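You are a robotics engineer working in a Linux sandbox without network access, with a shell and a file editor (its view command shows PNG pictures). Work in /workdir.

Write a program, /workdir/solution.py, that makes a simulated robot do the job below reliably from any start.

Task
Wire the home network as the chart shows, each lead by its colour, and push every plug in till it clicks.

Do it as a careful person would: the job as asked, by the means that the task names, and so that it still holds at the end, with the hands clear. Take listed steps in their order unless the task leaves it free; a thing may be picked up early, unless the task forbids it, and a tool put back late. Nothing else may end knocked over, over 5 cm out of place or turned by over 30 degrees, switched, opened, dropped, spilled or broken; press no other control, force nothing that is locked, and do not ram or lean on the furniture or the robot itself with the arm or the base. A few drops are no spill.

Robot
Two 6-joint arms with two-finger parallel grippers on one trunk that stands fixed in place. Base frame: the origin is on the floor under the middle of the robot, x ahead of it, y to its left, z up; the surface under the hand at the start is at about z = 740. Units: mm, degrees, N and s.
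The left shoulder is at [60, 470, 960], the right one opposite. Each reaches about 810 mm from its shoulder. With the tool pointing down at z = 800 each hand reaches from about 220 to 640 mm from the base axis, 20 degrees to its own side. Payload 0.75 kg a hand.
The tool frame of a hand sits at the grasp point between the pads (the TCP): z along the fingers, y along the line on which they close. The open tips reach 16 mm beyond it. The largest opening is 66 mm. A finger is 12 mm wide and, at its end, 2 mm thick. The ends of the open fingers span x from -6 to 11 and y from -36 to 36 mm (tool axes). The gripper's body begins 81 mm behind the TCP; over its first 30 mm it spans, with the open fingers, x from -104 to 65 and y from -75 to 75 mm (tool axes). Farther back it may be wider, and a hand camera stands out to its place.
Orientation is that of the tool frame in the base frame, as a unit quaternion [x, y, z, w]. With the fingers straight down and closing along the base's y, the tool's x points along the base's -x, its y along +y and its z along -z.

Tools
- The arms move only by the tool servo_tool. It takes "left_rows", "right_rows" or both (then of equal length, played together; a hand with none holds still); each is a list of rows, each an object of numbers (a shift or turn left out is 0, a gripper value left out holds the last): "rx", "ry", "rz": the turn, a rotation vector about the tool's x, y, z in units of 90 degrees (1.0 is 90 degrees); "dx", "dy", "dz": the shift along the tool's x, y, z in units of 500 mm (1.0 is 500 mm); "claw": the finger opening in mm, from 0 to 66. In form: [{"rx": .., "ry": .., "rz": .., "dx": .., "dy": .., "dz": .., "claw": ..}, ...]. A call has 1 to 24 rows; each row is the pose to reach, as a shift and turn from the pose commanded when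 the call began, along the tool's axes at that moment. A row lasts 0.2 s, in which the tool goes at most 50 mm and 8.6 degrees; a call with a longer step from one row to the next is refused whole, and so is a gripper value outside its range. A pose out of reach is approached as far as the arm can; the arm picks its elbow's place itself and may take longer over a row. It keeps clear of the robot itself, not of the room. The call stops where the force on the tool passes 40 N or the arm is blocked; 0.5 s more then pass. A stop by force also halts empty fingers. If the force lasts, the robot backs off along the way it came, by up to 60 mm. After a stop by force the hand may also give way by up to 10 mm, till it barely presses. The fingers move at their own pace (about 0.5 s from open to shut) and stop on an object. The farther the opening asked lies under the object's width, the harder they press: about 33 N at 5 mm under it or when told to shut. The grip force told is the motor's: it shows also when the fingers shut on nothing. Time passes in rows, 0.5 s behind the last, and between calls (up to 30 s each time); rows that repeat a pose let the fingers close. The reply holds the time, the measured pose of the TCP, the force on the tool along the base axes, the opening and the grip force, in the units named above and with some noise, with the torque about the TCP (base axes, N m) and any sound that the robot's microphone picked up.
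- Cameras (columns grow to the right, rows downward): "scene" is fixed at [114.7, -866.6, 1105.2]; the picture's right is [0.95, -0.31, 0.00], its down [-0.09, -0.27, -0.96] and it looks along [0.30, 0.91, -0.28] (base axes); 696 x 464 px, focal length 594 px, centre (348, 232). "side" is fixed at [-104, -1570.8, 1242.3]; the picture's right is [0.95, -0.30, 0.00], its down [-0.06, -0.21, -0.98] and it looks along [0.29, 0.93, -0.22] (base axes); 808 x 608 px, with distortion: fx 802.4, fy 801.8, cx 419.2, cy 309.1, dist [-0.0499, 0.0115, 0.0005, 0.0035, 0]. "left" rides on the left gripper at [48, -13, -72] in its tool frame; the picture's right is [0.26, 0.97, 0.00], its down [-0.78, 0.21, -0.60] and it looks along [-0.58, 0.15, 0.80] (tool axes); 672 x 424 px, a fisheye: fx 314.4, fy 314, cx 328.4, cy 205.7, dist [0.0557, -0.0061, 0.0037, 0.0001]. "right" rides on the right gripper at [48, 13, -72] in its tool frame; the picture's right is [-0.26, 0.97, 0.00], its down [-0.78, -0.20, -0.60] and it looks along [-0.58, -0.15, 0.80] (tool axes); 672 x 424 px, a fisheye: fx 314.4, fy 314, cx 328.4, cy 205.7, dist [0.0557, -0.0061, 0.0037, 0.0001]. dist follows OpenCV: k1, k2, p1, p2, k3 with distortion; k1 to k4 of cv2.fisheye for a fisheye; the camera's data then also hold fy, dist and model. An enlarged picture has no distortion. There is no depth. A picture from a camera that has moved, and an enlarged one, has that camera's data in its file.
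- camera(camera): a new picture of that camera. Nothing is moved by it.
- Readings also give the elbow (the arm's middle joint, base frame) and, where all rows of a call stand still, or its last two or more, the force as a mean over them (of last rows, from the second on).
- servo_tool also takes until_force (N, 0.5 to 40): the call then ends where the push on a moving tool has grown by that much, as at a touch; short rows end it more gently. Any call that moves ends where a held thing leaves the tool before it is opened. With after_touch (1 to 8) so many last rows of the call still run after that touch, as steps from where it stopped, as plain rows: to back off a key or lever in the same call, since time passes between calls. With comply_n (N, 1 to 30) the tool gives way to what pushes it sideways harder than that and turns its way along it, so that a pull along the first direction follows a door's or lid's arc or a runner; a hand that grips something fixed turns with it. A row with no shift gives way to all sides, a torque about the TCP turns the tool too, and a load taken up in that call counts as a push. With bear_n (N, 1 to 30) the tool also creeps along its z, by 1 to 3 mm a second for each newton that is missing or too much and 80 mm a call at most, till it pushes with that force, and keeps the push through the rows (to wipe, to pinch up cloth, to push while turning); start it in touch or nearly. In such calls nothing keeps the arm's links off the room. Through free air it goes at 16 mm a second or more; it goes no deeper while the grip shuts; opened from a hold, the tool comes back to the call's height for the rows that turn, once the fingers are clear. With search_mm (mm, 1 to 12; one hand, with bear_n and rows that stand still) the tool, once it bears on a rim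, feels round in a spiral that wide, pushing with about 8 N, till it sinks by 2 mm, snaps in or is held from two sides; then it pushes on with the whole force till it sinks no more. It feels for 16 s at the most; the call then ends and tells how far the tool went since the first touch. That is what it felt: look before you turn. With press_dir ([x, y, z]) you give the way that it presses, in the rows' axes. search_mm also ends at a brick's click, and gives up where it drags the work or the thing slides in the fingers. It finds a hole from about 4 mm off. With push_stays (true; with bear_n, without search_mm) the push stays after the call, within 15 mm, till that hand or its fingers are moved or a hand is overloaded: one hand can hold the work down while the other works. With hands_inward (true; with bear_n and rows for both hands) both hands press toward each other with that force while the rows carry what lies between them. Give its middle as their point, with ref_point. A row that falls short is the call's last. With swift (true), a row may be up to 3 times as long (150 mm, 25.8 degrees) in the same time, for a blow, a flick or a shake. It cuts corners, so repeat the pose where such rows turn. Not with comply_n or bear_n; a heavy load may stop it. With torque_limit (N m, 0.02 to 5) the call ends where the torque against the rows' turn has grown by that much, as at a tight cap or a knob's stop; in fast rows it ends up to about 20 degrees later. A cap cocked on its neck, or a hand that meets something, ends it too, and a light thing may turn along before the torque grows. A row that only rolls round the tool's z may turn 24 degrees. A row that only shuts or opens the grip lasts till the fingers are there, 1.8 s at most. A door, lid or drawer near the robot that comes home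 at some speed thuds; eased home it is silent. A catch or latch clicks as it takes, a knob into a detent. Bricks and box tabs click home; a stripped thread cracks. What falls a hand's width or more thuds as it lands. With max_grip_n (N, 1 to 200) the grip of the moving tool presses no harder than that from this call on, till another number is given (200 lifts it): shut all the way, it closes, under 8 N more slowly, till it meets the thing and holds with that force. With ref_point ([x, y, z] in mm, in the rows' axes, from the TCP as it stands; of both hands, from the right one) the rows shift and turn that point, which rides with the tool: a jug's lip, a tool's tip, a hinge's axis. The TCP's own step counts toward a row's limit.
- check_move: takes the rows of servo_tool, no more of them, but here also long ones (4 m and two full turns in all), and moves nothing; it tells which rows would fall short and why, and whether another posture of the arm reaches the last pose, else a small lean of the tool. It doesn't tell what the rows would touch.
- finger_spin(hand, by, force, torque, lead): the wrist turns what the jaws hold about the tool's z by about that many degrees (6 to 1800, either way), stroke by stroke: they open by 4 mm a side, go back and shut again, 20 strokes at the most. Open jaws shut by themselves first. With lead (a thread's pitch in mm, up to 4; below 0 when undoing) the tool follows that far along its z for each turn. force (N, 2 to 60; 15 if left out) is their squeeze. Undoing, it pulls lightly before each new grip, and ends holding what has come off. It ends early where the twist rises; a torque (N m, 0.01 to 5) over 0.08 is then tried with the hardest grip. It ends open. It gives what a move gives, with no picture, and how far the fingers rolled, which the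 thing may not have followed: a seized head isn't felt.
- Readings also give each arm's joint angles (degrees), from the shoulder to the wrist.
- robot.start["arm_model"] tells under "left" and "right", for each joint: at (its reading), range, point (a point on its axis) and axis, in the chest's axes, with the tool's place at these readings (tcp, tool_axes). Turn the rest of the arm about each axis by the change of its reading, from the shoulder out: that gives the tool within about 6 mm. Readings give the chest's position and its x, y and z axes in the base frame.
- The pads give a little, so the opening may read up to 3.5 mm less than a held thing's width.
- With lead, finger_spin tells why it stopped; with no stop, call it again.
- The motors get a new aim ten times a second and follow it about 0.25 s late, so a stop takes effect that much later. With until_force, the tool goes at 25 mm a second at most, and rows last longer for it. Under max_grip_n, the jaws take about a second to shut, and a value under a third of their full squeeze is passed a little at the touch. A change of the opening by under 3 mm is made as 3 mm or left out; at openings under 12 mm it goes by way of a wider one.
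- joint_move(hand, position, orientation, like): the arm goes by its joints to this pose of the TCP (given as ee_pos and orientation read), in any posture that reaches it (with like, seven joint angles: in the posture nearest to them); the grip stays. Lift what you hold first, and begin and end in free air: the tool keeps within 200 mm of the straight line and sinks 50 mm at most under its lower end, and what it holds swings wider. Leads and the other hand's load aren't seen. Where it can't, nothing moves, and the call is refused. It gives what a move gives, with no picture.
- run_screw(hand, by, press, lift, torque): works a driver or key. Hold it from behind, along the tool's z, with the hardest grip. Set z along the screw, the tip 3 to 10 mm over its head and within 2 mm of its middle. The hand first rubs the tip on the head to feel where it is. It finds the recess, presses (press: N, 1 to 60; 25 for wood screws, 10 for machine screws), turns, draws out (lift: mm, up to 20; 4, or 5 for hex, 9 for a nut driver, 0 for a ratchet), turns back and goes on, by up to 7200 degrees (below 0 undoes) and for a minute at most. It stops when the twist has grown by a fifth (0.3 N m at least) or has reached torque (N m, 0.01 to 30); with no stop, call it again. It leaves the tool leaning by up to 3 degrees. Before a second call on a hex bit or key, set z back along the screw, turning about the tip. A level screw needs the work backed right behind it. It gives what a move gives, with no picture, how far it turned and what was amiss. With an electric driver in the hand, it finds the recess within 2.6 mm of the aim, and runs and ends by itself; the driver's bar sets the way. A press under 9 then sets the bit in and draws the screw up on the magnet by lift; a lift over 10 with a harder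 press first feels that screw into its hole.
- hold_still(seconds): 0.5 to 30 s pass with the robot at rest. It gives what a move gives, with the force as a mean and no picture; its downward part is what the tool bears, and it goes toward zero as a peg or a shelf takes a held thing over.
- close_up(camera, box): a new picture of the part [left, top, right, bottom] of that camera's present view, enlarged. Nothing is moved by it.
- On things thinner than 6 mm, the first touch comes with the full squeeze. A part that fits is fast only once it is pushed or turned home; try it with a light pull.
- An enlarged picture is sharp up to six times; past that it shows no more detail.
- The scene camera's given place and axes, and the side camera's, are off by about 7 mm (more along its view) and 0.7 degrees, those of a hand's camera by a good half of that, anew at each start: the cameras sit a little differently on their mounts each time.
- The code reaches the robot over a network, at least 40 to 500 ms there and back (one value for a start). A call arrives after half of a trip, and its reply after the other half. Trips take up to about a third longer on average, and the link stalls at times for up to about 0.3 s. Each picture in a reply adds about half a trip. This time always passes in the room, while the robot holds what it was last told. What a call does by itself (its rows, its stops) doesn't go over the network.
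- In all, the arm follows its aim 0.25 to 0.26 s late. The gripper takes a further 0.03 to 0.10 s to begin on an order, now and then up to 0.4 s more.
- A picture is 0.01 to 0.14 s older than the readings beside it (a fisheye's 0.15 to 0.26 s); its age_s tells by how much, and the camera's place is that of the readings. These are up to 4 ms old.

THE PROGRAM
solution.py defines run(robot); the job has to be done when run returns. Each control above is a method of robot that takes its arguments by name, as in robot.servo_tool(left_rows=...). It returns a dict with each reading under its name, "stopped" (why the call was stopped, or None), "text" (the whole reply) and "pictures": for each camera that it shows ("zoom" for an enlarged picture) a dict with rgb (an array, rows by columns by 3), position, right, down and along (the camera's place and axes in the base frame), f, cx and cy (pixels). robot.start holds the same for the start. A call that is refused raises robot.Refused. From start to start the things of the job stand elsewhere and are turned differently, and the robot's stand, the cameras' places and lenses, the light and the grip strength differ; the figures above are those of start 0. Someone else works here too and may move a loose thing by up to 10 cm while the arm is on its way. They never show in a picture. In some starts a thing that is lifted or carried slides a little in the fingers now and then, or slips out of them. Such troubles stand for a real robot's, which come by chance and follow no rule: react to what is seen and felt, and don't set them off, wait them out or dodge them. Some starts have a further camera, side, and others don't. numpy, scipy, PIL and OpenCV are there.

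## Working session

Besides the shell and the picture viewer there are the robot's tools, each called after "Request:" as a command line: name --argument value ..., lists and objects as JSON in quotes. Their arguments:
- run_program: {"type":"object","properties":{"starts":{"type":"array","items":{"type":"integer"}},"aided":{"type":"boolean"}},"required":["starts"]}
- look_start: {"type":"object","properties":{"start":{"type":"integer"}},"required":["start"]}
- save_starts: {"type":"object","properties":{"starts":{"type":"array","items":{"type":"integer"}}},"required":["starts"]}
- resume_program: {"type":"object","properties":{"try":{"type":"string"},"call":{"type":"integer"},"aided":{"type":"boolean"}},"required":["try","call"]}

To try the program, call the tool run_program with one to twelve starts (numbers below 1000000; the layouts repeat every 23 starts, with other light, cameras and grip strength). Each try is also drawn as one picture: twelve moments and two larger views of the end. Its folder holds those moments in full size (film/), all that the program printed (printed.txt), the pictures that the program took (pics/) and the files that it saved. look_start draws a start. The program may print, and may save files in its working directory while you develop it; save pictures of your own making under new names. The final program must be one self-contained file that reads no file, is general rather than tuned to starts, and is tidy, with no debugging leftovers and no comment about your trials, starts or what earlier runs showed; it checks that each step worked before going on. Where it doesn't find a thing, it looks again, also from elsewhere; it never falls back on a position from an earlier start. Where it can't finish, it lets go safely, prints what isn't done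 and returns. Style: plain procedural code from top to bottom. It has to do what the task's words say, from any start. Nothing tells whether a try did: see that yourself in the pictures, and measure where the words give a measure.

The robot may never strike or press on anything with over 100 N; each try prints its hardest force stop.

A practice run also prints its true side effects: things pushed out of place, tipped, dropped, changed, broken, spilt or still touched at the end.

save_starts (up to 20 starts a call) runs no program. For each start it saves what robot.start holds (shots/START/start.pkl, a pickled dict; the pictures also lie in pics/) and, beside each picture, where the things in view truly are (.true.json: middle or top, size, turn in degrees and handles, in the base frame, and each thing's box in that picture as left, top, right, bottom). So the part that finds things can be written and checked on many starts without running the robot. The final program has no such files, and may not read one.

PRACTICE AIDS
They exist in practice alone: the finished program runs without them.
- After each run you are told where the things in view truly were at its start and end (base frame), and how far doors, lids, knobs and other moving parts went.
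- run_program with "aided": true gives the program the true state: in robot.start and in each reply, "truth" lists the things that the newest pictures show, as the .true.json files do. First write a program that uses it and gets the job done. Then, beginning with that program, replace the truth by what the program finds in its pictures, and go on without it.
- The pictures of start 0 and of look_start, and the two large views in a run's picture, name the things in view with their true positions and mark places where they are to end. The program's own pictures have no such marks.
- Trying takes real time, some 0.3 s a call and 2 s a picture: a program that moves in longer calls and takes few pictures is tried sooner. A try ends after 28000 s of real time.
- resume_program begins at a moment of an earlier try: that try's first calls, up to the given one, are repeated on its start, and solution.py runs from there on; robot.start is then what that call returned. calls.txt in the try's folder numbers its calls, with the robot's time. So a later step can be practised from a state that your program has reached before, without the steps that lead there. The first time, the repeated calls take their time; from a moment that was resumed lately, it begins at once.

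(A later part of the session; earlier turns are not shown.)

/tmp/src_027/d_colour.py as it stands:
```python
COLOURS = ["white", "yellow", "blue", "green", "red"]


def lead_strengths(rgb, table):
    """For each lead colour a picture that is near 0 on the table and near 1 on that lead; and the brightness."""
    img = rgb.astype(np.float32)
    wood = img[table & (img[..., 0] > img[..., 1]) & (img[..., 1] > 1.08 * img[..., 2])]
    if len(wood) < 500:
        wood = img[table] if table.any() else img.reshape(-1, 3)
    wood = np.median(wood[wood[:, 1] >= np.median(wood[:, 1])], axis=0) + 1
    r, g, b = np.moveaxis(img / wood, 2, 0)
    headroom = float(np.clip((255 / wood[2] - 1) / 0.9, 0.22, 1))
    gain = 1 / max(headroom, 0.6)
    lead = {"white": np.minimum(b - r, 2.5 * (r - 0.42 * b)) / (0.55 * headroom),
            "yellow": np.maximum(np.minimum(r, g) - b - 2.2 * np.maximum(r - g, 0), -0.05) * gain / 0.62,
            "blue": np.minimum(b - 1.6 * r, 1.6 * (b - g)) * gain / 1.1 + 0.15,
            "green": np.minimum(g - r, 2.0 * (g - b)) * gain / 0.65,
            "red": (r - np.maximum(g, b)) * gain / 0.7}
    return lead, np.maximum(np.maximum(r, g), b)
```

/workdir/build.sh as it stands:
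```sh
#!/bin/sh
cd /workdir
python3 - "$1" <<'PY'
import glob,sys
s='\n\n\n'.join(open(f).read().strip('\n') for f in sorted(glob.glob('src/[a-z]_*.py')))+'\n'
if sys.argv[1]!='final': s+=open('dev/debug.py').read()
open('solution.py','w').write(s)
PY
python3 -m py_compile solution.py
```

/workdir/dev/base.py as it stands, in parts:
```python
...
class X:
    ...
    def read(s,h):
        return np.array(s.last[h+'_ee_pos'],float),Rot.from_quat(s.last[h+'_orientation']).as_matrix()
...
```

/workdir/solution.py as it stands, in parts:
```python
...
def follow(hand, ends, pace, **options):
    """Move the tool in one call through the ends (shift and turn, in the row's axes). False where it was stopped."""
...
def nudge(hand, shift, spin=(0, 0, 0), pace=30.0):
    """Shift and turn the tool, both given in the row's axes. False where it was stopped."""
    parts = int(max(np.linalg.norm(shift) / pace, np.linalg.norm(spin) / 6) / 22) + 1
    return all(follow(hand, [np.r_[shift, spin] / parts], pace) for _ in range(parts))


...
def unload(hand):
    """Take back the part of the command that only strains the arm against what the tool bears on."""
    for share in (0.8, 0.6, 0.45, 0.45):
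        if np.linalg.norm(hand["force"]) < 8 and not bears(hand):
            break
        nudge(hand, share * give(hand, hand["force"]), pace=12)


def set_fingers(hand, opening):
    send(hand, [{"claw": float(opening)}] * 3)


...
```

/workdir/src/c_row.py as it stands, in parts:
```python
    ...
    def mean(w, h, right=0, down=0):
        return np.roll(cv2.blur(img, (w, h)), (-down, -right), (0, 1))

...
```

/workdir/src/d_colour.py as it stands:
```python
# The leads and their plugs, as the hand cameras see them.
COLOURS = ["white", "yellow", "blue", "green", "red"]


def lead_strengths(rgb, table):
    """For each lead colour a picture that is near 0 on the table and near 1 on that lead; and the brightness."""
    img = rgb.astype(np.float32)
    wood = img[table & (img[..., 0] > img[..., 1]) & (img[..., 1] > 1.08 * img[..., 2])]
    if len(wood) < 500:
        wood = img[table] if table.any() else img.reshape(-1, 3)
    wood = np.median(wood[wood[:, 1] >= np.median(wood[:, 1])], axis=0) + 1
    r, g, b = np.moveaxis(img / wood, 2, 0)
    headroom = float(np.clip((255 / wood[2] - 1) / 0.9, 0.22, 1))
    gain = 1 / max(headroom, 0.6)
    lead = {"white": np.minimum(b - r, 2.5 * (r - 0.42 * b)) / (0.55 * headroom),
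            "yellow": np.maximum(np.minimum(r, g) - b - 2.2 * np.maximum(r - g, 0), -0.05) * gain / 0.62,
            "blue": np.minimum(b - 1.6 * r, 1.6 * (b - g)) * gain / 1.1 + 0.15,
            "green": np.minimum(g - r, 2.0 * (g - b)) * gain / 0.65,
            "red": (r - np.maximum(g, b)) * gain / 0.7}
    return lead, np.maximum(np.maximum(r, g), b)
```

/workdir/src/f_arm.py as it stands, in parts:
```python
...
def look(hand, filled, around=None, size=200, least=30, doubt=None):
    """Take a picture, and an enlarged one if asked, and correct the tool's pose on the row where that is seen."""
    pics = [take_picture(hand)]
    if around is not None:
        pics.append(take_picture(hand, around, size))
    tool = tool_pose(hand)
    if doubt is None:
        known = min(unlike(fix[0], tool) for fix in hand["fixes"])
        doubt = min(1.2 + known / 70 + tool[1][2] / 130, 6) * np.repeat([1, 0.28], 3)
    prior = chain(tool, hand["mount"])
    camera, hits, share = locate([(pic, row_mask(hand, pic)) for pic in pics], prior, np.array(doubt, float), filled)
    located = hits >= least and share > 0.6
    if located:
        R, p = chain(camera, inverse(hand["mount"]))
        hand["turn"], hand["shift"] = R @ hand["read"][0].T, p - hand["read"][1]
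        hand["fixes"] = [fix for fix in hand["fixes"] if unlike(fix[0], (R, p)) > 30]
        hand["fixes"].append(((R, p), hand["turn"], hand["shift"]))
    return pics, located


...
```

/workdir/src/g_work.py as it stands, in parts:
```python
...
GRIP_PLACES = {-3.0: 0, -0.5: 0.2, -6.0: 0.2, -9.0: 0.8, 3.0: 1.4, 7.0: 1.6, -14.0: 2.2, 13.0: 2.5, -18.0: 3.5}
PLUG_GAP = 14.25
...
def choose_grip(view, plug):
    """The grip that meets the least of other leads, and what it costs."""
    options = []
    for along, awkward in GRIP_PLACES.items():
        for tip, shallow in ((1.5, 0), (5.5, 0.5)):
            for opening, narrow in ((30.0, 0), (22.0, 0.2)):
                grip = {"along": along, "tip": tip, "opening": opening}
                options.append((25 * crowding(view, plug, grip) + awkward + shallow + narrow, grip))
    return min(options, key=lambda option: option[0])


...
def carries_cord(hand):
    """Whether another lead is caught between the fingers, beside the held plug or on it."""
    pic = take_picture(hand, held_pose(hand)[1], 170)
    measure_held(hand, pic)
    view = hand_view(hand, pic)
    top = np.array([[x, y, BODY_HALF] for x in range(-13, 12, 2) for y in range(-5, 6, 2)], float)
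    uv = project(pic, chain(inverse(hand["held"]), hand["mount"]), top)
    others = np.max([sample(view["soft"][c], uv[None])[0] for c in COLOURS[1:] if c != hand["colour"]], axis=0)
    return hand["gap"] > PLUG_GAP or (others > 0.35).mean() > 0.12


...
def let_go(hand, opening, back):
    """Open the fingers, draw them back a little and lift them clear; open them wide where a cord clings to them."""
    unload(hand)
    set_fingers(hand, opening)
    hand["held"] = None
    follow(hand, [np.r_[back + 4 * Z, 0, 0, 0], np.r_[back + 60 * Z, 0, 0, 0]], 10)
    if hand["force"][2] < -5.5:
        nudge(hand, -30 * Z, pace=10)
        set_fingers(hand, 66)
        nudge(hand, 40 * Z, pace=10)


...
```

```bash
cd /workdir && python3 - <<'E'
import re,glob,numpy as np
rows=[]
for d in [d for r in ('029','030','038') for d in sorted(glob.glob(f'/workdir/runs/{r}_start*'))]:
    L=open(d+'/log.txt').read().split('\n'); ins=False; prev=None; pend=[]
    for l in L:
        if '> insert' in l: ins=True; prev=None; pend=[]
        if '< insert' in l: ins=False
        m=re.search(r'\[(\d+)\] look pic (\d+) (\w+) (\w+) \((\d+), ([0-9.]+)\) \[([^\]]*)\]',l)
        if m and ins:
            s=np.array(m[7].split(),float)
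            if prev is not None and prev[0]: cur=[d.split('/')[-1][4:],int(m[1]),m[4]=='True',int(m[5]),float(m[6]),np.linalg.norm((s-prev[1])[1:]),None]; rows.append(cur); pend=[cur]
            prev=(m[4]=='True',s)
        if '< enter' in l and pend: pend[0][6]='True' in l; pend=[]
R=[r for r in rows if r[6] is not None]
print(len(R))
for lo,hi in ((0,30),(30,45),(45,60),(60,999)):
    for a,b in ((0,0.6),(0.6,0.7),(0.7,0.8),(0.8,1.01)):
        S=[r for r in R if lo<=r[3]<hi and a<r[4]<=b]
        if S: print(lo,hi,a,b,len(S),'entered',sum(r[6] for r in S),'jump',np.percentile([r[5] for r in S],[50,90,100]).round(1))
for r in R:
    if r[5]>2 or not r[6]: print(r)
E
```

```text
308
0 30 0 0.6 3 entered 1 jump [0. 0. 0.]
0 30 0.6 0.7 1 entered 1 jump [0. 0. 0.]
0 30 0.7 0.8 4 entered 4 jump [0. 0. 0.]
0 30 0.8 1.01 4 entered 4 jump [0. 0. 0.]
30 45 0 0.6 2 entered 2 jump [0. 0. 0.]
30 45 0.6 0.7 7 entered 6 jump [0.9 2.8 4. ]
30 45 0.7 0.8 20 entered 18 jump [0.7 1.1 1.2]
30 45 0.8 1.01 11 entered 11 jump [0.4 0.8 1.1]
45 60 0.6 0.7 4 entered 4 jump [1.  1.2 1.3]
45 60 0.7 0.8 21 entered 21 jump [0.7 1.6 1.8]
45 60 0.8 1.01 42 entered 40 jump [0.5 1.  1.6]
60 999 0.6 0.7 1 entered 1 jump [0.3 0.3 0.3]
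60 999 0.7 0.8 17 entered 17 jump [0.5 1.3 1.5]
60 999 0.8 1.01 171 entered 165 jump [0.4 0.8 1.2]
['start106', 752, True, 37, 0.76, np.float64(1.118033988749901), False]
['start108', 549, True, 128, 0.94, np.float64(0.4472135954999389), False]
['start116', 971, False, 21, 0.43, np.float64(0.0), False]
['start118', 543, True, 119, 0.82, np.float64(0.860232526704265), False]
['start122', 769, True, 77, 0.89, np.float64(0.10000000000000142), False]
['start123', 456, True, 106, 0.89, np.float64(0.44721359549997064), False]
['start124', 457, True, 114, 0.88, np.float64(0.3999999999999986), False]
['start2025', 1043, True, 54, 0.87, np.float64(0.6403124237432707), False]
['start2042', 56, True, 35, 0.64, np.float64(4.0447496832313385), False]
['start2042', 71, False, 23, 0.56, np.float64(0.0), False]
['start2042', 582, True, 141, 0.89, np.float64(0.5385164807134251), False]
['start2042', 774, True, 34, 0.79, np.float64(0.8999999999999773), False]
['start2091', 609, True, 48, 0.91, np.float64(0.3000000000000682), False]
```

```bash
cd /workdir && python3 - <<'E'
import re
def sub(f,a,b):
    s=open(f).read(); assert s.count(a)==1,(f,a); open(f,'w').write(s.replace(a,b))
sub('src/f_arm.py','located = hits >= least and share > 0.6','located = hits >= least and share > (0.6 if hits >= 45 else 0.7)')
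sub('src/d_colour.py','"blue": np.minimum(b - 1.6 * r, 1.6 * (b - g)) * gain / 1.1 + 0.15,','"blue": np.min([b - 1.6 * r, 1.6 * (b - g), 3 * np.maximum(1 - r, 0)], axis=0) * gain / 1.1 + 0.15,')
sub('src/g_work.py','''    return hand["gap"] > PLUG_GAP or (others > 0.35).mean() > 0.12''','''    return hand["gap"] > PLUG_GAP or hand["colour"] != "white" and (others > 0.35).mean() > 0.12''')
sub('src/g_work.py','''    """The grip that meets the least of other leads, and what it costs."""
    options = []
    for along, awkward in GRIP_PLACES.items():
''','''    """The grip that meets the least of other leads, and what it costs. A raised nose calls for a grip farther back."""
    options, raised = [], max(plug["pose"][0][2, 0] - 0.12, 0)
    for along, awkward in GRIP_PLACES.items():
        awkward += 2 * raised * np.clip(along + 9, 0, 6)
''')
E
grep -h "STOP" runs/038_start*/log.txt | sed -E 's/ +/ /g' | cut -c1-260; source dev/f.sh; f 038_start2033 812 832; f 038_start2033 1066 1082
```

```text
 [766] . r d [-58.4 -38.9 10.6] at [ -89.3 -202.9 23.4] F [-1.1 -1.5 1.3] gap 3.7 {'until_force': 12} STOP stopped in row 4 (right hand): the force on the tool changed by as much as was asked; the commanded pose now l [ 5 32 13]
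 [800] . r d [-60. -36.8 9.5] at [-133.3 -236.9 29.6] F [ 0.3 -0.6 0.8] gap 3.7 {'until_force': 12} STOP stopped in row 8 (right hand): the force on the tool changed by as much as was asked; the commanded pose now l [ 4 25 18]
 [867] . r d [16.8 0.7 18.7] at [-20.4 -74. 49.2] nose [ 11.8 -73.6 31.2] [-0.4 0.2 1. ] F [1.3 1.1 3.8] gap 13.8 STOP stopped in row 6 (right hand): the arm was blocked; the commanded pose is now the measured one [-8 62 60]
 [871] . r d [ 26.4 -22.6 -0.8] at [-17.3 -73.7 50. ] nose [ 14.6 -73. 31.4] [-0.5 1.2 1.6] F [-1.7 -1.3 3.6] gap 13.8 STOP stopped in row 8 (right hand): the arm was blocked; the commanded pose is now the measured one ['heard: snap'] [-7 64 58]
 [617] . r d [ 0.8 0.5 36. ] at [ -81.4 -153.4 42.8] nose [ -75.2 -146.2 24.9] [-0.4 1.5 49. ] F [ 0.6 1. -1.8] gap 0.0 STOP stopped in row 5 (right hand): the held thing left the tool; the commanded pose is now the measured one [ 3 25 -13]
[828] . r d [ -48.3 -210.4 113.3] at [-154.4 -172.6 144.1] F [ 6.1 4.3 -5.7] gap 35.5 STOP stopped in row 3 (right hand): the force on the tool passed its limit at 48 N (the readings are from after the [-40 64 111]
 [1079] . r d [ 0.2 0.3 36.8] at [-128. -131.9 76.9] nose [-118.6 -132.8 70.3] [-2.2 -7.7 -4.1] F [ 0.2 0.4 -1. ] gap 0.0 STOP stopped in row 3 (right hand): the held thing left the tool; the commanded pose is now the measured one [-26 49 72]
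 [847] . r d [17.2 3.7 21.8] at [-11.9 -74.5 44.5] nose [ 13.2 -74. 31.9] [-0.1 -0.1 1.2] F [3.1 4.5 4.7] gap 13.8 STOP stopped in row 5 (right hand): the arm was blocked; the commanded pose is now the measured one ['heard: snap'] [-6 66 56]
 [330] . l d [16.3 2. 18.6] at [-18.5 -24.8 43. ] nose [ 11.6 -25.3 31.9] [-0.9 -0.8 -0.8] F [-0.8 -1.2 2.2] gap 14.1 STOP stopped in row 4 (left hand): the arm was blocked; the commanded pose is now the measured one [-47 46 83]
 [812] . r d [1. 0.8 1.9] F [-0.7 -2.1 1.5] gap 30.0 
 [814] . r d [ 0.6 2.1 -20.6] F [-0.2 -2.2 1.4] gap 30.0 
 [814] > unload right
 [814] < unload None
 [815] . r d [0. 0. 0.] F [-2.1 -1.7 4.1] gap 14.1 
 [815] < close_on True
 [816] . r d [ 0.2 0.1 36. ] nose [-102.1 -164.6 29.5] [ 0.3 3.2 -37.6] F [ 1.2 3.7 -2. ] gap 14.1 
 [816] < pick_up True
 [817] held True <[-121.1 -150. 30.9] [ 0.6 3.8 -37.6]> 
 [817] < carries_cord False
 [817] > insert right 7 [6,0,1,8,3,4,2]
 [818] . r d [ 0.1 0.2 36.2] nose [-103.4 -165.9 63.8] [ 0.2 3.8 -37.7] F [ 1.5 2. -2.6] gap 13.8 
 [819] . r d [126.7 -62.8 -5.8] nose [ -57.3 -228.1 77.8] [ 3.6 -0.7 5.2] F [ 5.8 21.9 -5.9] gap 13.9 
 [819] < insert False
 [819] > put_down right <[-149.4 -179.5 7.5] [ 0. 0. -38.2]> 80.00
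 [820] . r d [ -5.1 80.4 -11.9] nose [-102.6 -225.3 68.2] [ -0.8 -1.7 -40.5] F [ 9.8 8.7 -3. ] gap 14.1 
 [821] . r d [-27.5 30.6 -0.2] nose [-119.2 -211. 67.2] [ -1.3 -2.1 -42.1] F [12.5 4.9 -3.2] gap 14.1 
 [822] . r d [-13.9 15.1 -31.5] nose [-130.7 -196.4 35. ] [ -0. 0.1 -39.3] F [9.8 5. 2. ] gap 13.9 
 [823] . r d [ 0. 1.5 -26.5] nose [-128.7 -194.9 16.4] [ -0.2 -0.6 -37.7] F [ 4.7 0.2 16.3] gap 13.9 
 [823] > unload right
 [824] . r d [12.8 5.4 17.3] nose [-128.9 -192.6 19.1] [ -1.3 0.3 -37.6] F [5.1 0.9 1.1] gap 13.9 
 [824] < unload None
 [825] . r d [0. 0. 0.] nose [-133.3 -191.5 17.4] [ -1.2 1. -38.1] F [-0.4 0.2 0.3] gap 27.9 
 [826] . r d [ 0.4 0.7 60. ] F [ 2. 1.9 -2.6] gap 28.0 
 [826] < put_down True
[826] < move_plug False
[827] . r d [ 0. 0. 40.1] F [ 4.3 3.2 -4.5] gap 28.6 
[828] . r d [ -48.3 -210.4 113.3] F [ 6.1 4.3 -5.7] gap 35.5 the force on the tool passed its limit at 48 N (the readings are from after the 
[829] . r d [0. 0. 0.] F [-1. -2.7 -0.5] gap 66.0 
 [830] . r d [-45.1 39.9 176.9] F [-1.7 -3.4 -1.1] gap 66.0 
 [831] look pic 216 right True (89, 0.99) [-531.3 -34.8 -740.6] [ 2.3 3. -1. ]
 [832] . r d [ 23.1 -141. 0.3] F [3.3 2.9 0.7] gap 66.0 
 [1066] . r d [-67.2 164.9 2.1] F [-1.6 -3.3 0.7] gap 65.8 
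 [1067] . r d [ 1.4 2.6 -46.8] F [-1.9 -2.6 0.6] gap 65.8 
 [1069] look pic 289 right True (73, 0.86) [-526.8 -41.3 -741.7] [ 2.1 2.8 -3.3]
 [1069] < hover_over green@[-135.4 -127.1 10. ] h-4
 [1069] grip [2.68,[13.0, 1.5, 30.0]]
 [1070] . r d [0. 0. 0.] F [-0.9 -1.3 0.4] gap 29.8 
 [1071] . r d [ 37.1 1.6 -33. ] F [-1.7 -1.8 1.4] gap 29.8 
 [1072] . r d [-2.6 1.1 -2.3] F [ 0. -1.6 1. ] gap 29.8 
 [1074] . r d [ -3.6 -0.6 -20.4] F [-0.7 -0.8 1. ] gap 29.8 
 [1075] . r d [ 0. -0. -1.8] F [-1.4 -2.3 2.2] gap 29.8 
 [1075] > unload right
 [1075] < unload None
 [1076] . r d [0. 0. 0.] F [-0.9 0. 1.7] gap 13.9 
 [1076] < close_on True
 [1077] . r d [ 0.4 0.6 36. ] nose [-115.2 -131.1 35.4] [-1. -5.9 -3.9] F [ 2.2 2.6 -1.8] gap 13.9 
 [1077] < pick_up True
 [1078] held True <[-139.3 -129.5 33.3] [-1.8 -7.9 -4. ]> 
 [1078] < carries_cord False
 [1078] > insert right 7 [6,0,1,8,3,4,2,5]
 [1079] . r d [ 0.2 0.3 36.8] nose [-118.6 -132.8 70.3] [-2.2 -7.7 -4.1] F [ 0.2 0.4 -1. ] gap 0.0 the held thing left the tool; the commanded pose is
 [1079] < insert False
[1079] < move_plug False
[1079] > unload right
[1079] < unload None
[1080] . r d [0. 0. 0.] nose [-118.6 -133.4 70.8] [-2.3 -7.7 -4.1] F [-0.5 -1.9 0.7] gap 28.0 
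[1081] . r d [ 0.7 1.4 60. ] F [-0.8 -0.3 -1.8] gap 28.0 
[1082] . r d [ -49.9 -241.3 136.2] F [2. 1.2 0.7] gap 28.0 
```

```bash
cd /workdir && python3 - <<'E'
import re,glob
for d in [d for r in ('029','030','038') for d in sorted(glob.glob(f'/workdir/runs/{r}_start*'))]:
    L=[l for l in open(d+'/log.txt').read().split('\n') if re.search(r'\] \. [lr] d',l)]
    for i,l in enumerate(L[:-3]):
        m=re.search(r'd \[([^\]]*)\].* F \[([^\]]*)\] gap ([0-9.]+)',l)
        dz=float(m[1].split()[2]); F=[float(x) for x in m[2].split()]
        if 58<dz<62 and 20<float(m[3])<40 and F[2]<-5.5:
            print(d.split('/')[-1]); 
            for k in L[i-1:i+5]: print('   ',re.sub(r' +',' ',re.sub(r'nose \[[^\]]*\] \[[^\]]*\]','',k))[:120])
E
grep -h "thud" runs/0{29,30,38}_start*/log.txt | sed -E 's/ +/ /g' | cut -c1-200
```

```text
038_start2013
     [768] . r d [0. 0. 0.] at [ -89.2 -202.3 23.5] F [-0.4 0. 1.1] gap 23.7 [ 6 32 13]
     [769] . r d [ 0.5 1.1 60. ] at [ -82.3 -213.3 68.1] F [ 9.4 6.7 -8.1] gap 23.7 [ 5 40 13]
     [770] . r d [ 0.4 0.5 -30. ] at [ -86.3 -203.8 55.5] F [0.4 0.5 1.2] gap 23.7 [ 5 37 13]
     [771] . r d [0. 0. 0.] at [ -86.9 -203.8 54. ] F [-1.1 -0.6 0.2] gap 65.8 [ 5 37 13]
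     [772] . r d [ 0.9 0.8 40. ] at [ -90.9 -211.4 79.3] F [ 0.2 0. -2.8] gap 65.8 [ 5 42 13]
    [773] . r d [ 0. -0.1 40.7] at [ -88.8 -216. 119. ] F [ 0.8 0.7 -1.9] gap 65.8 [ 5 48 13]
038_start2025
     [849] . r d [0. 0. 0.] at [-122.2 -252.6 21. ] F [ 5.5 -0.5 1.4] gap 26.5 [-11 23 44]
     [850] . r d [ 0.2 0.2 60. ] at [-122.2 -254.4 71.4] F [10.8 1.2 -7.1] gap 26.7 [-8 31 41]
     [851] . r d [ 0.2 0.2 -30. ] at [-121.8 -251.7 51. ] F [ 4.6 -1.4 1.4] gap 27.3 [-9 27 42]
     [852] . r d [0. 0. 0.] at [-123.1 -249.5 50.9] F [ 4. -0.7 1. ] gap 64.6 [-9 27 43]
     [853] . r d [ 0.2 0.3 40. ] at [-121.6 -251.6 81.9] F [12.7 3.8 -7. ] gap 65.0 [-8 33 41]
    [854] . r d [ 0.9 0.5 38.1] at [-130.7 -252.2 116.6] F [ 0.6 0.2 -2.2] gap 66.0 [-6 41 39]
[750] . r d [-127.4 27.8 177.8] at [-229.7 -351.8 265.8] F [ 0.2 0.1 -2.1] gap 28.1 ['heard: thud'] [ 0 77 32]
 [857] . r d [12.1 48. 4.3] at [-70.6 -88.6 62.4] nose [-42.8 -96.3 44. ] [ -0.3 0.2 -15.4] F [ -3.9 -11.1 -0.6] gap 3.1 ['heard: thud'] [-30 59 85]
```

```bash
cd /workdir && python3 - <<'E'
def sub(f,a,b):
    s=open(f).read(); assert s.count(a)==1,(f,a); open(f,'w').write(s.replace(a,b))
sub('src/g_work.py','''    """Open the fingers, draw them back a little and lift them clear; open them wide where a cord clings to them."""
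    unload(hand)
    set_fingers(hand, opening)
    hand["held"] = None
    follow(hand, [np.r_[back + 4 * Z, 0, 0, 0], np.r_[back + 60 * Z, 0, 0, 0]], 10)
    if hand["force"][2] < -5.5:
        nudge(hand, -30 * Z, pace=10)
        set_fingers(hand, 66)
        nudge(hand, 40 * Z, pace=10)
''','''    """Open the fingers, draw them back a little and lift them clear. Halfway up they open wide, so nothing clings."""
    unload(hand)
    set_fingers(hand, opening)
    hand["held"] = None
    follow(hand, [np.r_[back + 4 * Z, 0, 0, 0], np.r_[back + 45 * Z, 0, 0, 0]], 10)
    set_fingers(hand, 66)
    nudge(hand, 35 * Z, pace=10)
''')
E
./build.sh && awk 'length>120' solution.py | head
```

```text
    t=min(T,key=lambda t:np.linalg.norm(t['centre']-DBG['O']-p)); return f"TRUE {np.array(t['centre'])-DBG['O']} h{(t['yaw']+270)%360-180} t{t['tilt']}"
    extra=[l for l in r['text'].split('\n') if not l.startswith(('left','right','chest','time','stops so far','stopped in'))]
    say('.',hand['name'][0],'d',d,'at',tool_pose(hand)[1],s,'F',hand['force'],'gap',hand['gap'],{a:b for a,b in k.items() if a!='press_dir'} or '','STOP '+str(r['stopped'])[:110] if r['stopped'] else '',extra or '',np.array(r[hand['name']+'_joint angles'])[4:].astype(int))
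    p={k:v for k,v in r.items() if k!='rgb'}; p.update(jpg=cv2.imencode('.png',r['rgb'])[1],cam=hand['name'],mount=hand['mount'],gap=hand['gap'],tool=tool_pose(hand),read=hand['read'],held=hand['held'],truth=DBG['truth'],tag=str(DBG['calls']),colour=hand.get('colour'))
    if views[0]['pic'].get('model')!='fisheye': say('fit pic',len(DBG['pics'])-1,colour,fmt(r[0]),round(r[1],2),tr_plug(colour,r[0][1]) if r[0][1][0]<-20 else '')
    say('stock',closely,'filled',job['filled'],'missing',[NAMES[k] for k in range(9) if k not in r[0] and k not in job['filled']])
    for k,p in r[0].items(): say('  plug',NAMES[k],fmt(p),round(p['score'],2),round(p['share'],2),tr_plug(p['colour'],p['pose'][1]))
        work_left(job,S); tg=tangle(job,S,k,enclosed(as_complex(job['places'][k]),S['paths']))[0,p]; cv=S['covered'][0,k]
        txt.append(f"{NAMES[k]}{'!' if p==IN_SOCKET else '(%d,%d)'%tuple(SPOTS[p,:2])}"+(f'<T{tg:.1f}>' if tg>1.1 else '')+(f'[{cv:.1f}]' if cv>1.2 else ''))
    say('plan',' '.join(txt) or 'None','| over',','.join(COLOURS[a][0]+'/'+COLOURS[b][0] for a,b in zip(*np.nonzero(st['over']))))
```

Request:
run_program --starts '[2042,2033,2013,2025,3001,3107,3213,3319,3425,3531,3637,3743]'

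```text
start 2042: the program ran to its end; ended at 1509 s after 887 calls; force stops 0; side effects: none; picture: runs/039_start2042/film.png
truly, at the start (base frame, mm): yellow lead middle [301.0, 33.0, 743.0]; yellow plug middle [408.0, 93.0, 747.0], turned -90.0 degrees; yellow plug middle [419.0, -18.0, 747.0], turned -87.0 degrees; blue lead middle [260.0, -290.0, 743.0]; blue plug middle [353.0, -206.0, 747.0], turned -74.0 degrees; blue plug middle [383.0, -312.0, 747.0], turned -74.0 degrees; green lead middle [260.0, 122.0, 744.0]; green plug middle [373.0, 157.0, 747.0], turned -101.0 degrees; green plug middle [368.0, 50.0, 747.0], turned -101.0 degrees; red lead middle [251.0, -94.0, 743.0]; red plug middle [370.0, -55.0, 747.0], turned -98.0 degrees; red plug middle [355.0, -164.0, 747.0], turned -98.0 degrees; white lead middle [364.0, 392.0, 748.0]; white plug middle [424.0, 312.0, 747.0], turned -93.0 degrees; wiring chart middle [706.0, 201.0, 873.0], turned -92.0 degrees
truly, at the end (base frame, mm): yellow lead middle [352.0, 211.0, 755.0]; yellow plug middle [463.0, 265.0, 773.0], turned -89.0 degrees; yellow plug middle [463.0, 160.0, 773.0], turned -89.0 degrees; blue lead middle [359.0, 5.0, 756.0]; blue plug middle [462.0, 109.0, 773.0], turned -89.0 degrees; blue plug middle [463.0, -95.0, 773.0], turned -90.0 degrees; green lead middle [369.0, -70.0, 754.0]; green plug middle [463.0, 59.0, 773.0], turned -88.0 degrees; green plug middle [463.0, -200.0, 773.0], turned -92.0 degrees; red lead middle [385.0, -147.0, 760.0]; red plug middle [463.0, 9.0, 773.0], turned -88.0 degrees; red plug middle [463.0, -300.0, 772.0], turned -91.0 degrees; white lead middle [380.0, 389.0, 754.0]; white plug middle [461.0, 325.0, 772.0],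 turned -90.0 degrees

start 2033: the program ran to its end; ended at 1876 s after 1110 calls; force stops 0; side effects: none; picture: runs/039_start2033/film.png
truly, at the start (base frame, mm): yellow lead middle [340.0, 96.0, 744.0]; yellow plug middle [458.0, 143.0, 747.0], turned -94.0 degrees; yellow plug middle [447.0, 34.0, 747.0], turned -94.0 degrees; blue lead middle [256.0, -149.0, 744.0]; blue plug middle [383.0, -148.0, 747.0], turned -114.0 degrees; blue plug middle [334.0, -244.0, 747.0], turned -113.0 degrees; green lead middle [311.0, 63.0, 743.0]; green plug middle [433.0, 91.0, 747.0], turned -103.0 degrees; green plug middle [408.0, -16.0, 747.0], turned -103.0 degrees; red lead middle [317.0, -128.0, 743.0]; red plug middle [437.0, -88.0, 747.0], turned -95.0 degrees; red plug middle [421.0, -197.0, 747.0], turned -99.0 degrees; white lead middle [400.0, 359.0, 748.0]; white plug middle [437.0, 295.0, 747.0], turned -82.0 degrees
truly, at the end (base frame, mm): yellow lead middle [402.0, 165.0, 756.0]; yellow plug middle [513.0, 215.0, 773.0], turned -91.0 degrees; yellow plug middle [513.0, 110.0, 773.0], turned -92.0 degrees; blue lead middle [419.0, -62.0, 755.0]; blue plug middle [513.0, 59.0, 773.0], turned -88.0 degrees; blue plug middle [513.0, -145.0, 773.0], turned -89.0 degrees; green lead middle [418.0, -119.0, 757.0]; green plug middle [513.0, 9.0, 773.0], turned -88.0 degrees; green plug middle [513.0, -249.0, 773.0], turned -92.0 degrees; red lead middle [434.0, -196.0, 763.0]; red plug middle [513.0, -41.0, 774.0], turned -88.0 degrees; red plug middle [513.0, -350.0, 773.0], turned -92.0 degrees; white lead middle [430.0, 339.0, 754.0]; white plug middle [511.0, 275.0, 772.0], turned -91.0 degrees

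start 2013: the program ran to its end; ended at 1813 s after 958 calls; force stops 0; side effects: none; picture: runs/039_start2013/film.png
truly, at the start (base frame, mm): yellow lead middle [300.0, 163.0, 743.0]; yellow plug middle [418.0, 208.0, 747.0], turned -96.0 degrees; yellow plug middle [406.0, 98.0, 747.0], turned -96.0 degrees; blue lead middle [276.0, -183.0, 744.0]; blue plug middle [371.0, -99.0, 748.0], turned -74.0 degrees; blue plug middle [397.0, -205.0, 747.0], turned -71.0 degrees; green lead middle [276.0, 98.0, 744.0]; green plug middle [383.0, 163.0, 747.0], turned -85.0 degrees; green plug middle [393.0, 53.0, 747.0], turned -85.0 degrees; red lead middle [297.0, -88.0, 743.0]; red plug middle [418.0, -33.0, 747.0], turned -91.0 degrees; red plug middle [399.0, -151.0, 747.0], turned -89.0 degrees; white lead middle [353.0, 413.0, 748.0]; white plug middle [398.0, 346.0, 747.0], turned -95.0 degrees; wiring chart middle [753.0, -24.0, 873.0], turned -92.0 degrees
truly, at the end (base frame, mm): yellow lead middle [352.0, 213.0, 755.0]; yellow plug middle [463.0, 265.0, 773.0], turned -90.0 degrees; yellow plug middle [463.0, 160.0, 773.0], turned -91.0 degrees; blue lead middle [360.0, 7.0, 754.0]; blue plug middle [463.0, 109.0, 773.0], turned -88.0 degrees; blue plug middle [463.0, -95.0, 773.0], turned -90.0 degrees; green lead middle [368.0, -69.0, 758.0]; green plug middle [463.0, 59.0, 773.0], turned -88.0 degrees; green plug middle [463.0, -199.0, 773.0], turned -92.0 degrees; red lead middle [384.0, -146.0, 762.0]; red plug middle [463.0, 10.0, 773.0], turned -88.0 degrees; red plug middle [463.0, -299.0, 773.0], turned -92.0 degrees; white lead middle [380.0, 384.0, 754.0]; white plug middle [461.0, 325.0, 772.0], turned -90.0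 degrees

start 2025: the program ran to its end; ended at 1619 s after 935 calls; force stops 0; side effects: none; picture: runs/039_start2025/film.png
truly, at the start (base frame, mm): yellow lead middle [351.0, 83.0, 744.0]; yellow plug middle [475.0, 102.0, 747.0], turned -106.0 degrees; yellow plug middle [442.0, -3.0, 747.0], turned -108.0 degrees; blue lead middle [283.0, -386.0, 743.0]; blue plug middle [379.0, -307.0, 747.0], turned -76.0 degrees; blue plug middle [405.0, -413.0, 747.0], turned -76.0 degrees; green lead middle [288.0, 104.0, 743.0]; green plug middle [399.0, 161.0, 747.0], turned -89.0 degrees; green plug middle [401.0, 51.0, 747.0], turned -90.0 degrees; red lead middle [313.0, -176.0, 743.0]; red plug middle [435.0, -148.0, 747.0], turned -103.0 degrees; red plug middle [410.0, -255.0, 747.0], turned -103.0 degrees; white lead middle [410.0, 309.0, 748.0]; white plug middle [467.0, 251.0, 747.0], turned -90.0 degrees
truly, at the end (base frame, mm): yellow lead middle [402.0, 113.0, 756.0]; yellow plug middle [513.0, 165.0, 773.0], turned -91.0 degrees; yellow plug middle [513.0, 60.0, 773.0], turned -91.0 degrees; blue lead middle [409.0, -95.0, 756.0]; blue plug middle [512.0, 9.0, 773.0], turned -88.0 degrees; blue plug middle [513.0, -195.0, 773.0], turned -89.0 degrees; green lead middle [420.0, -171.0, 755.0]; green plug middle [513.0, -41.0, 773.0], turned -88.0 degrees; green plug middle [513.0, -300.0, 773.0], turned -91.0 degrees; red lead middle [438.0, -238.0, 763.0]; red plug middle [512.0, -91.0, 773.0], turned -87.0 degrees; red plug middle [513.0, -399.0, 773.0], turned -92.0 degrees; white lead middle [430.0, 284.0, 755.0]; white plug middle [512.0, 225.0, 773.0], turned -89.0 degrees

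start 3001: the program ran to its end; ended at 1693 s after 932 calls; force stops 0; side effects: none; picture: runs/039_start3001/film.png
truly, at the start (base frame, mm): yellow lead middle [346.0, 72.0, 743.0]; yellow plug middle [434.0, 154.0, 747.0], turned -78.0 degrees; yellow plug middle [477.0, 47.0, 747.0], turned -77.0 degrees; blue lead middle [312.0, -270.0, 743.0]; blue plug middle [398.0, -179.0, 747.0], turned -69.0 degrees; blue plug middle [437.0, -282.0, 747.0], turned -69.0 degrees; green lead middle [322.0, 172.0, 744.0]; green plug middle [444.0, 216.0, 747.0], turned -92.0 degrees; green plug middle [423.0, 101.0, 748.0], turned -98.0 degrees; red lead middle [261.0, 31.0, 744.0]; red plug middle [381.0, 72.0, 748.0], turned -97.0 degrees; red plug middle [364.0, -37.0, 747.0], turned -94.0 degrees; white lead middle [404.0, 448.0, 748.0]; white plug middle [448.0, 368.0, 747.0], turned -92.0 degrees
truly, at the end (base frame, mm): yellow lead middle [402.0, 263.0, 755.0]; yellow plug middle [513.0, 315.0, 773.0], turned -89.0 degrees; yellow plug middle [513.0, 210.0, 773.0], turned -91.0 degrees; blue lead middle [409.0, 56.0, 756.0]; blue plug middle [512.0, 159.0, 773.0], turned -88.0 degrees; blue plug middle [513.0, -45.0, 773.0], turned -91.0 degrees; green lead middle [420.0, -20.0, 755.0]; green plug middle [513.0, 109.0, 773.0], turned -88.0 degrees; green plug middle [513.0, -150.0, 773.0], turned -91.0 degrees; red lead middle [435.0, -96.0, 761.0]; red plug middle [513.0, 59.0, 773.0], turned -89.0 degrees; red plug middle [513.0, -250.0, 773.0], turned -90.0 degrees; white lead middle [430.0, 439.0, 754.0]; white plug middle [512.0, 375.0, 772.0], turned -90.0 degrees

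start 3107: the program ran to its end; ended at 1544 s after 982 calls; force stops 1, the hardest at 43 N; side effects: none; picture: runs/039_start3107/film.png
truly, at the start (base frame, mm): yellow lead middle [358.0, 21.0, 744.0]; yellow plug middle [478.0, 67.0, 747.0], turned -98.0 degrees; yellow plug middle [463.0, -42.0, 747.0], turned -98.0 degrees; blue lead middle [298.0, -350.0, 743.0]; blue plug middle [389.0, -265.0, 747.0], turned -73.0 degrees; blue plug middle [422.0, -369.0, 747.0], turned -73.0 degrees; green lead middle [349.0, 165.0, 743.0]; green plug middle [463.0, 216.0, 747.0], turned -92.0 degrees; green plug middle [459.0, 106.0, 747.0], turned -92.0 degrees; red lead middle [271.0, -5.0, 743.0]; red plug middle [395.0, -20.0, 747.0], turned -123.0 degrees; red plug middle [336.0, -112.0, 747.0], turned -123.0 degrees; white lead middle [399.0, 372.0, 748.0]; white plug middle [436.0, 308.0, 747.0], turned -93.0 degrees
truly, at the end (base frame, mm): yellow lead middle [402.0, 158.0, 755.0]; yellow plug middle [513.0, 215.0, 773.0], turned -91.0 degrees; yellow plug middle [513.0, 110.0, 773.0], turned -92.0 degrees; blue lead middle [409.0, -44.0, 755.0]; blue plug middle [513.0, 59.0, 773.0], turned -88.0 degrees; blue plug middle [513.0, -145.0, 773.0], turned -91.0 degrees; green lead middle [419.0, -120.0, 759.0]; green plug middle [513.0, 9.0, 773.0], turned -89.0 degrees; green plug middle [513.0, -250.0, 773.0], turned -90.0 degrees; red lead middle [449.0, -181.0, 762.0]; red plug middle [513.0, -41.0, 773.0], turned -88.0 degrees; red plug middle [513.0, -350.0, 773.0], turned -92.0 degrees; white lead middle [430.0, 335.0, 754.0]; white plug middle [512.0, 275.0, 772.0], turned -90.0 degrees

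start 3213: the program ran to its end; ended at 1950 s after 1159 calls; force stops 0; side effects: none; picture: runs/039_start3213/film.png
truly, at the start (base frame, mm): yellow lead middle [316.0, -143.0, 743.0]; yellow plug middle [404.0, -53.0, 747.0], turned -70.0 degrees; yellow plug middle [441.0, -156.0, 747.0], turned -70.0 degrees; blue lead middle [344.0, -477.0, 743.0]; blue plug middle [433.0, -388.0, 747.0], turned -71.0 degrees; blue plug middle [469.0, -492.0, 747.0], turned -71.0 degrees; green lead middle [358.0, -37.0, 744.0]; green plug middle [476.0, 4.0, 747.0], turned -97.0 degrees; green plug middle [464.0, -105.0, 747.0], turned -97.0 degrees; red lead middle [320.0, -270.0, 743.0]; red plug middle [423.0, -199.0, 747.0], turned -82.0 degrees; red plug middle [439.0, -308.0, 747.0], turned -82.0 degrees; white lead middle [398.0, 290.0, 748.0]; white plug middle [430.0, 233.0, 747.0], turned -94.0 degrees
truly, at the end (base frame, mm): yellow lead middle [402.0, 65.0, 757.0]; yellow plug middle [513.0, 116.0, 773.0], turned -92.0 degrees; yellow plug middle [513.0, 11.0, 774.0], turned -92.0 degrees; blue lead middle [410.0, -143.0, 755.0]; blue plug middle [513.0, -40.0, 773.0], turned -90.0 degrees; blue plug middle [513.0, -245.0, 773.0], turned -90.0 degrees; green lead middle [419.0, -220.0, 755.0]; green plug middle [513.0, -91.0, 773.0], turned -88.0 degrees; green plug middle [513.0, -350.0, 773.0], turned -91.0 degrees; red lead middle [436.0, -294.0, 753.0]; red plug middle [512.0, -141.0, 773.0], turned -87.0 degrees; red plug middle [513.0, -450.0, 773.0], turned -91.0 degrees; white lead middle [430.0, 237.0, 756.0]; white plug middle [511.0, 176.0, 773.0], turned -93.0 degrees

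start 3319: the program ran to its end; ended at 1905 s after 1156 calls; force stops 0; side effects: none; picture: runs/039_start3319/film.png
truly, at the start (base frame, mm): yellow lead middle [310.0, -24.0, 743.0]; yellow plug middle [412.0, 48.0, 747.0], turned -81.0 degrees; yellow plug middle [431.0, -61.0, 747.0], turned -83.0 degrees; blue lead middle [275.0, -180.0, 743.0]; blue plug middle [395.0, -143.0, 747.0], turned -98.0 degrees; blue plug middle [378.0, -252.0, 747.0], turned -99.0 degrees; green lead middle [276.0, 143.0, 743.0]; green plug middle [389.0, 196.0, 747.0], turned -91.0 degrees; green plug middle [387.0, 86.0, 747.0], turned -91.0 degrees; red lead middle [245.0, 9.0, 745.0]; red plug middle [369.0, -11.0, 748.0], turned -125.0 degrees; red plug middle [302.0, -103.0, 748.0], turned -126.0 degrees; white lead middle [355.0, 342.0, 748.0]; white plug middle [399.0, 268.0, 747.0], turned -84.0 degrees
truly, at the end (base frame, mm): yellow lead middle [352.0, 161.0, 755.0]; yellow plug middle [463.0, 215.0, 773.0], turned -90.0 degrees; yellow plug middle [463.0, 110.0, 773.0], turned -90.0 degrees; blue lead middle [359.0, -42.0, 755.0]; blue plug middle [463.0, 59.0, 773.0], turned -89.0 degrees; blue plug middle [463.0, -144.0, 773.0], turned -92.0 degrees; green lead middle [369.0, -121.0, 759.0]; green plug middle [463.0, 9.0, 773.0], turned -88.0 degrees; green plug middle [463.0, -250.0, 773.0], turned -90.0 degrees; red lead middle [390.0, -183.0, 765.0]; red plug middle [463.0, -41.0, 773.0], turned -88.0 degrees; red plug middle [463.0, -349.0, 773.0], turned -92.0 degrees; white lead middle [380.0, 338.0, 755.0]; white plug middle [462.0, 275.0, 773.0], turned -90.0 degrees

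start 3425: the program ran to its end; ended at 1581 s after 846 calls; force stops 0; side effects: none; picture: runs/039_start3425/film.png
truly, at the start (base frame, mm): yellow lead middle [311.0, 2.0, 744.0]; yellow plug middle [403.0, 90.0, 748.0], turned -75.0 degrees; yellow plug middle [439.0, -43.0, 747.0], turned -85.0 degrees; blue lead middle [345.0, -388.0, 743.0]; blue plug middle [439.0, -305.0, 747.0], turned -75.0 degrees; blue plug middle [468.0, -412.0, 747.0], turned -75.0 degrees; green lead middle [323.0, 121.0, 743.0]; green plug middle [450.0, 125.0, 747.0], turned -117.0 degrees; green plug middle [383.0, -3.0, 747.0], turned -132.0 degrees; red lead middle [359.0, -147.0, 743.0]; red plug middle [474.0, -96.0, 747.0], turned -92.0 degrees; red plug middle [470.0, -206.0, 747.0], turned -92.0 degrees; white lead middle [406.0, 369.0, 748.0]; white plug middle [457.0, 309.0, 747.0], turned -94.0 degrees
truly, at the end (base frame, mm): yellow lead middle [402.0, 165.0, 757.0]; yellow plug middle [513.0, 215.0, 773.0], turned -91.0 degrees; yellow plug middle [513.0, 111.0, 774.0], turned -92.0 degrees; blue lead middle [409.0, -42.0, 756.0]; blue plug middle [513.0, 60.0, 773.0], turned -90.0 degrees; blue plug middle [513.0, -145.0, 773.0], turned -92.0 degrees; green lead middle [419.0, -119.0, 755.0]; green plug middle [512.0, 9.0, 773.0], turned -89.0 degrees; green plug middle [513.0, -249.0, 773.0], turned -92.0 degrees; red lead middle [437.0, -196.0, 756.0]; red plug middle [513.0, -41.0, 773.0], turned -89.0 degrees; red plug middle [513.0, -350.0, 773.0], turned -90.0 degrees; white lead middle [430.0, 334.0, 754.0]; white plug middle [511.0, 275.0, 772.0], turned -89.0 degrees

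start 3531: the program ran to its end; ended at 1394 s after 899 calls; force stops 0; side effects: none; picture: runs/039_start3531/film.png
truly, at the start (base frame, mm): yellow lead middle [300.0, 163.0, 743.0]; yellow plug middle [418.0, 208.0, 747.0], turned -96.0 degrees; yellow plug middle [406.0, 98.0, 747.0], turned -96.0 degrees; blue lead middle [276.0, -183.0, 744.0]; blue plug middle [371.0, -99.0, 748.0], turned -74.0 degrees; blue plug middle [397.0, -205.0, 747.0], turned -71.0 degrees; green lead middle [276.0, 98.0, 744.0]; green plug middle [383.0, 163.0, 747.0], turned -85.0 degrees; green plug middle [393.0, 53.0, 747.0], turned -85.0 degrees; red lead middle [297.0, -88.0, 743.0]; red plug middle [418.0, -33.0, 747.0], turned -91.0 degrees; red plug middle [399.0, -151.0, 747.0], turned -89.0 degrees; white lead middle [353.0, 413.0, 748.0]; white plug middle [398.0, 346.0, 747.0], turned -95.0 degrees
truly, at the end (base frame, mm): yellow lead middle [352.0, 213.0, 756.0]; yellow plug middle [463.0, 265.0, 773.0], turned -90.0 degrees; yellow plug middle [463.0, 160.0, 773.0], turned -91.0 degrees; blue lead middle [368.0, -7.0, 755.0]; blue plug middle [463.0, 109.0, 773.0], turned -88.0 degrees; blue plug middle [463.0, -95.0, 773.0], turned -91.0 degrees; green lead middle [369.0, -69.0, 758.0]; green plug middle [463.0, 59.0, 773.0], turned -88.0 degrees; green plug middle [463.0, -199.0, 773.0], turned -92.0 degrees; red lead middle [385.0, -145.0, 760.0]; red plug middle [463.0, 10.0, 773.0], turned -89.0 degrees; red plug middle [463.0, -299.0, 773.0], turned -92.0 degrees; white lead middle [380.0, 384.0, 754.0]; white plug middle [461.0, 325.0, 772.0], turned -90.0 degrees

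start 3637: the program ran to its end; ended at 1454 s after 908 calls; force stops 0; side effects: none; picture: runs/039_start3637/film.png
truly, at the start (base frame, mm): yellow lead middle [305.0, 39.0, 743.0]; yellow plug middle [428.0, 62.0, 747.0], turned -106.0 degrees; yellow plug middle [399.0, -44.0, 747.0], turned -106.0 degrees; blue lead middle [283.0, -154.0, 743.0]; blue plug middle [400.0, -182.0, 747.0], turned -129.0 degrees; blue plug middle [356.0, -247.0, 747.0], turned -114.0 degrees; green lead middle [347.0, 200.0, 743.0]; green plug middle [469.0, 230.0, 747.0], turned -102.0 degrees; green plug middle [445.0, 122.0, 747.0], turned -102.0 degrees; red lead middle [332.0, -165.0, 744.0]; red plug middle [434.0, -93.0, 747.0], turned -81.0 degrees; red plug middle [453.0, -207.0, 747.0], turned -84.0 degrees; white lead middle [400.0, 350.0, 748.0]; white plug middle [436.0, 278.0, 747.0], turned -83.0 degrees
truly, at the end (base frame, mm): yellow lead middle [402.0, 163.0, 756.0]; yellow plug middle [513.0, 215.0, 773.0], turned -91.0 degrees; yellow plug middle [513.0, 110.0, 773.0], turned -91.0 degrees; blue lead middle [409.0, -42.0, 755.0]; blue plug middle [513.0, 59.0, 773.0], turned -89.0 degrees; blue plug middle [513.0, -145.0, 773.0], turned -92.0 degrees; green lead middle [418.0, -120.0, 759.0]; green plug middle [512.0, 9.0, 773.0], turned -89.0 degrees; green plug middle [513.0, -250.0, 773.0], turned -92.0 degrees; red lead middle [434.0, -196.0, 761.0]; red plug middle [513.0, -41.0, 773.0], turned -88.0 degrees; red plug middle [513.0, -350.0, 773.0], turned -92.0 degrees; white lead middle [430.0, 339.0, 754.0]; white plug middle [512.0, 275.0, 772.0], turned -89.0 degrees

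start 3743: the program ran to its end; ended at 1859 s after 1069 calls; force stops 0; side effects: none; picture: runs/039_start3743/film.png
truly, at the start (base frame, mm): yellow lead middle [346.0, 36.0, 743.0]; yellow plug middle [448.0, 109.0, 747.0], turned -81.0 degrees; yellow plug middle [466.0, 0.0, 747.0], turned -81.0 degrees; blue lead middle [258.0, -223.0, 742.0]; blue plug middle [351.0, -139.0, 747.0], turned -74.0 degrees; blue plug middle [381.0, -245.0, 747.0], turned -74.0 degrees; green lead middle [347.0, 232.0, 743.0]; green plug middle [447.0, 308.0, 747.0], turned -79.0 degrees; green plug middle [468.0, 200.0, 747.0], turned -79.0 degrees; red lead middle [301.0, -133.0, 744.0]; red plug middle [411.0, -73.0, 747.0], turned -87.0 degrees; red plug middle [416.0, -183.0, 747.0], turned -87.0 degrees; white lead middle [403.0, 420.0, 748.0]; white plug middle [449.0, 359.0, 747.0], turned -93.0 degrees
truly, at the end (base frame, mm): yellow lead middle [402.0, 213.0, 756.0]; yellow plug middle [513.0, 265.0, 773.0], turned -89.0 degrees; yellow plug middle [513.0, 160.0, 773.0], turned -92.0 degrees; blue lead middle [425.0, -21.0, 760.0]; blue plug middle [513.0, 109.0, 773.0], turned -88.0 degrees; blue plug middle [513.0, -95.0, 773.0], turned -91.0 degrees; green lead middle [418.0, -69.0, 756.0]; green plug middle [513.0, 59.0, 773.0], turned -88.0 degrees; green plug middle [513.0, -200.0, 773.0], turned -92.0 degrees; red lead middle [436.0, -148.0, 759.0]; red plug middle [513.0, 9.0, 773.0], turned -88.0 degrees; red plug middle [513.0, -300.0, 773.0], turned -92.0 degrees; white lead middle [430.0, 384.0, 754.0]; white plug middle [512.0, 325.0, 773.0], turned -90.0 degrees
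```

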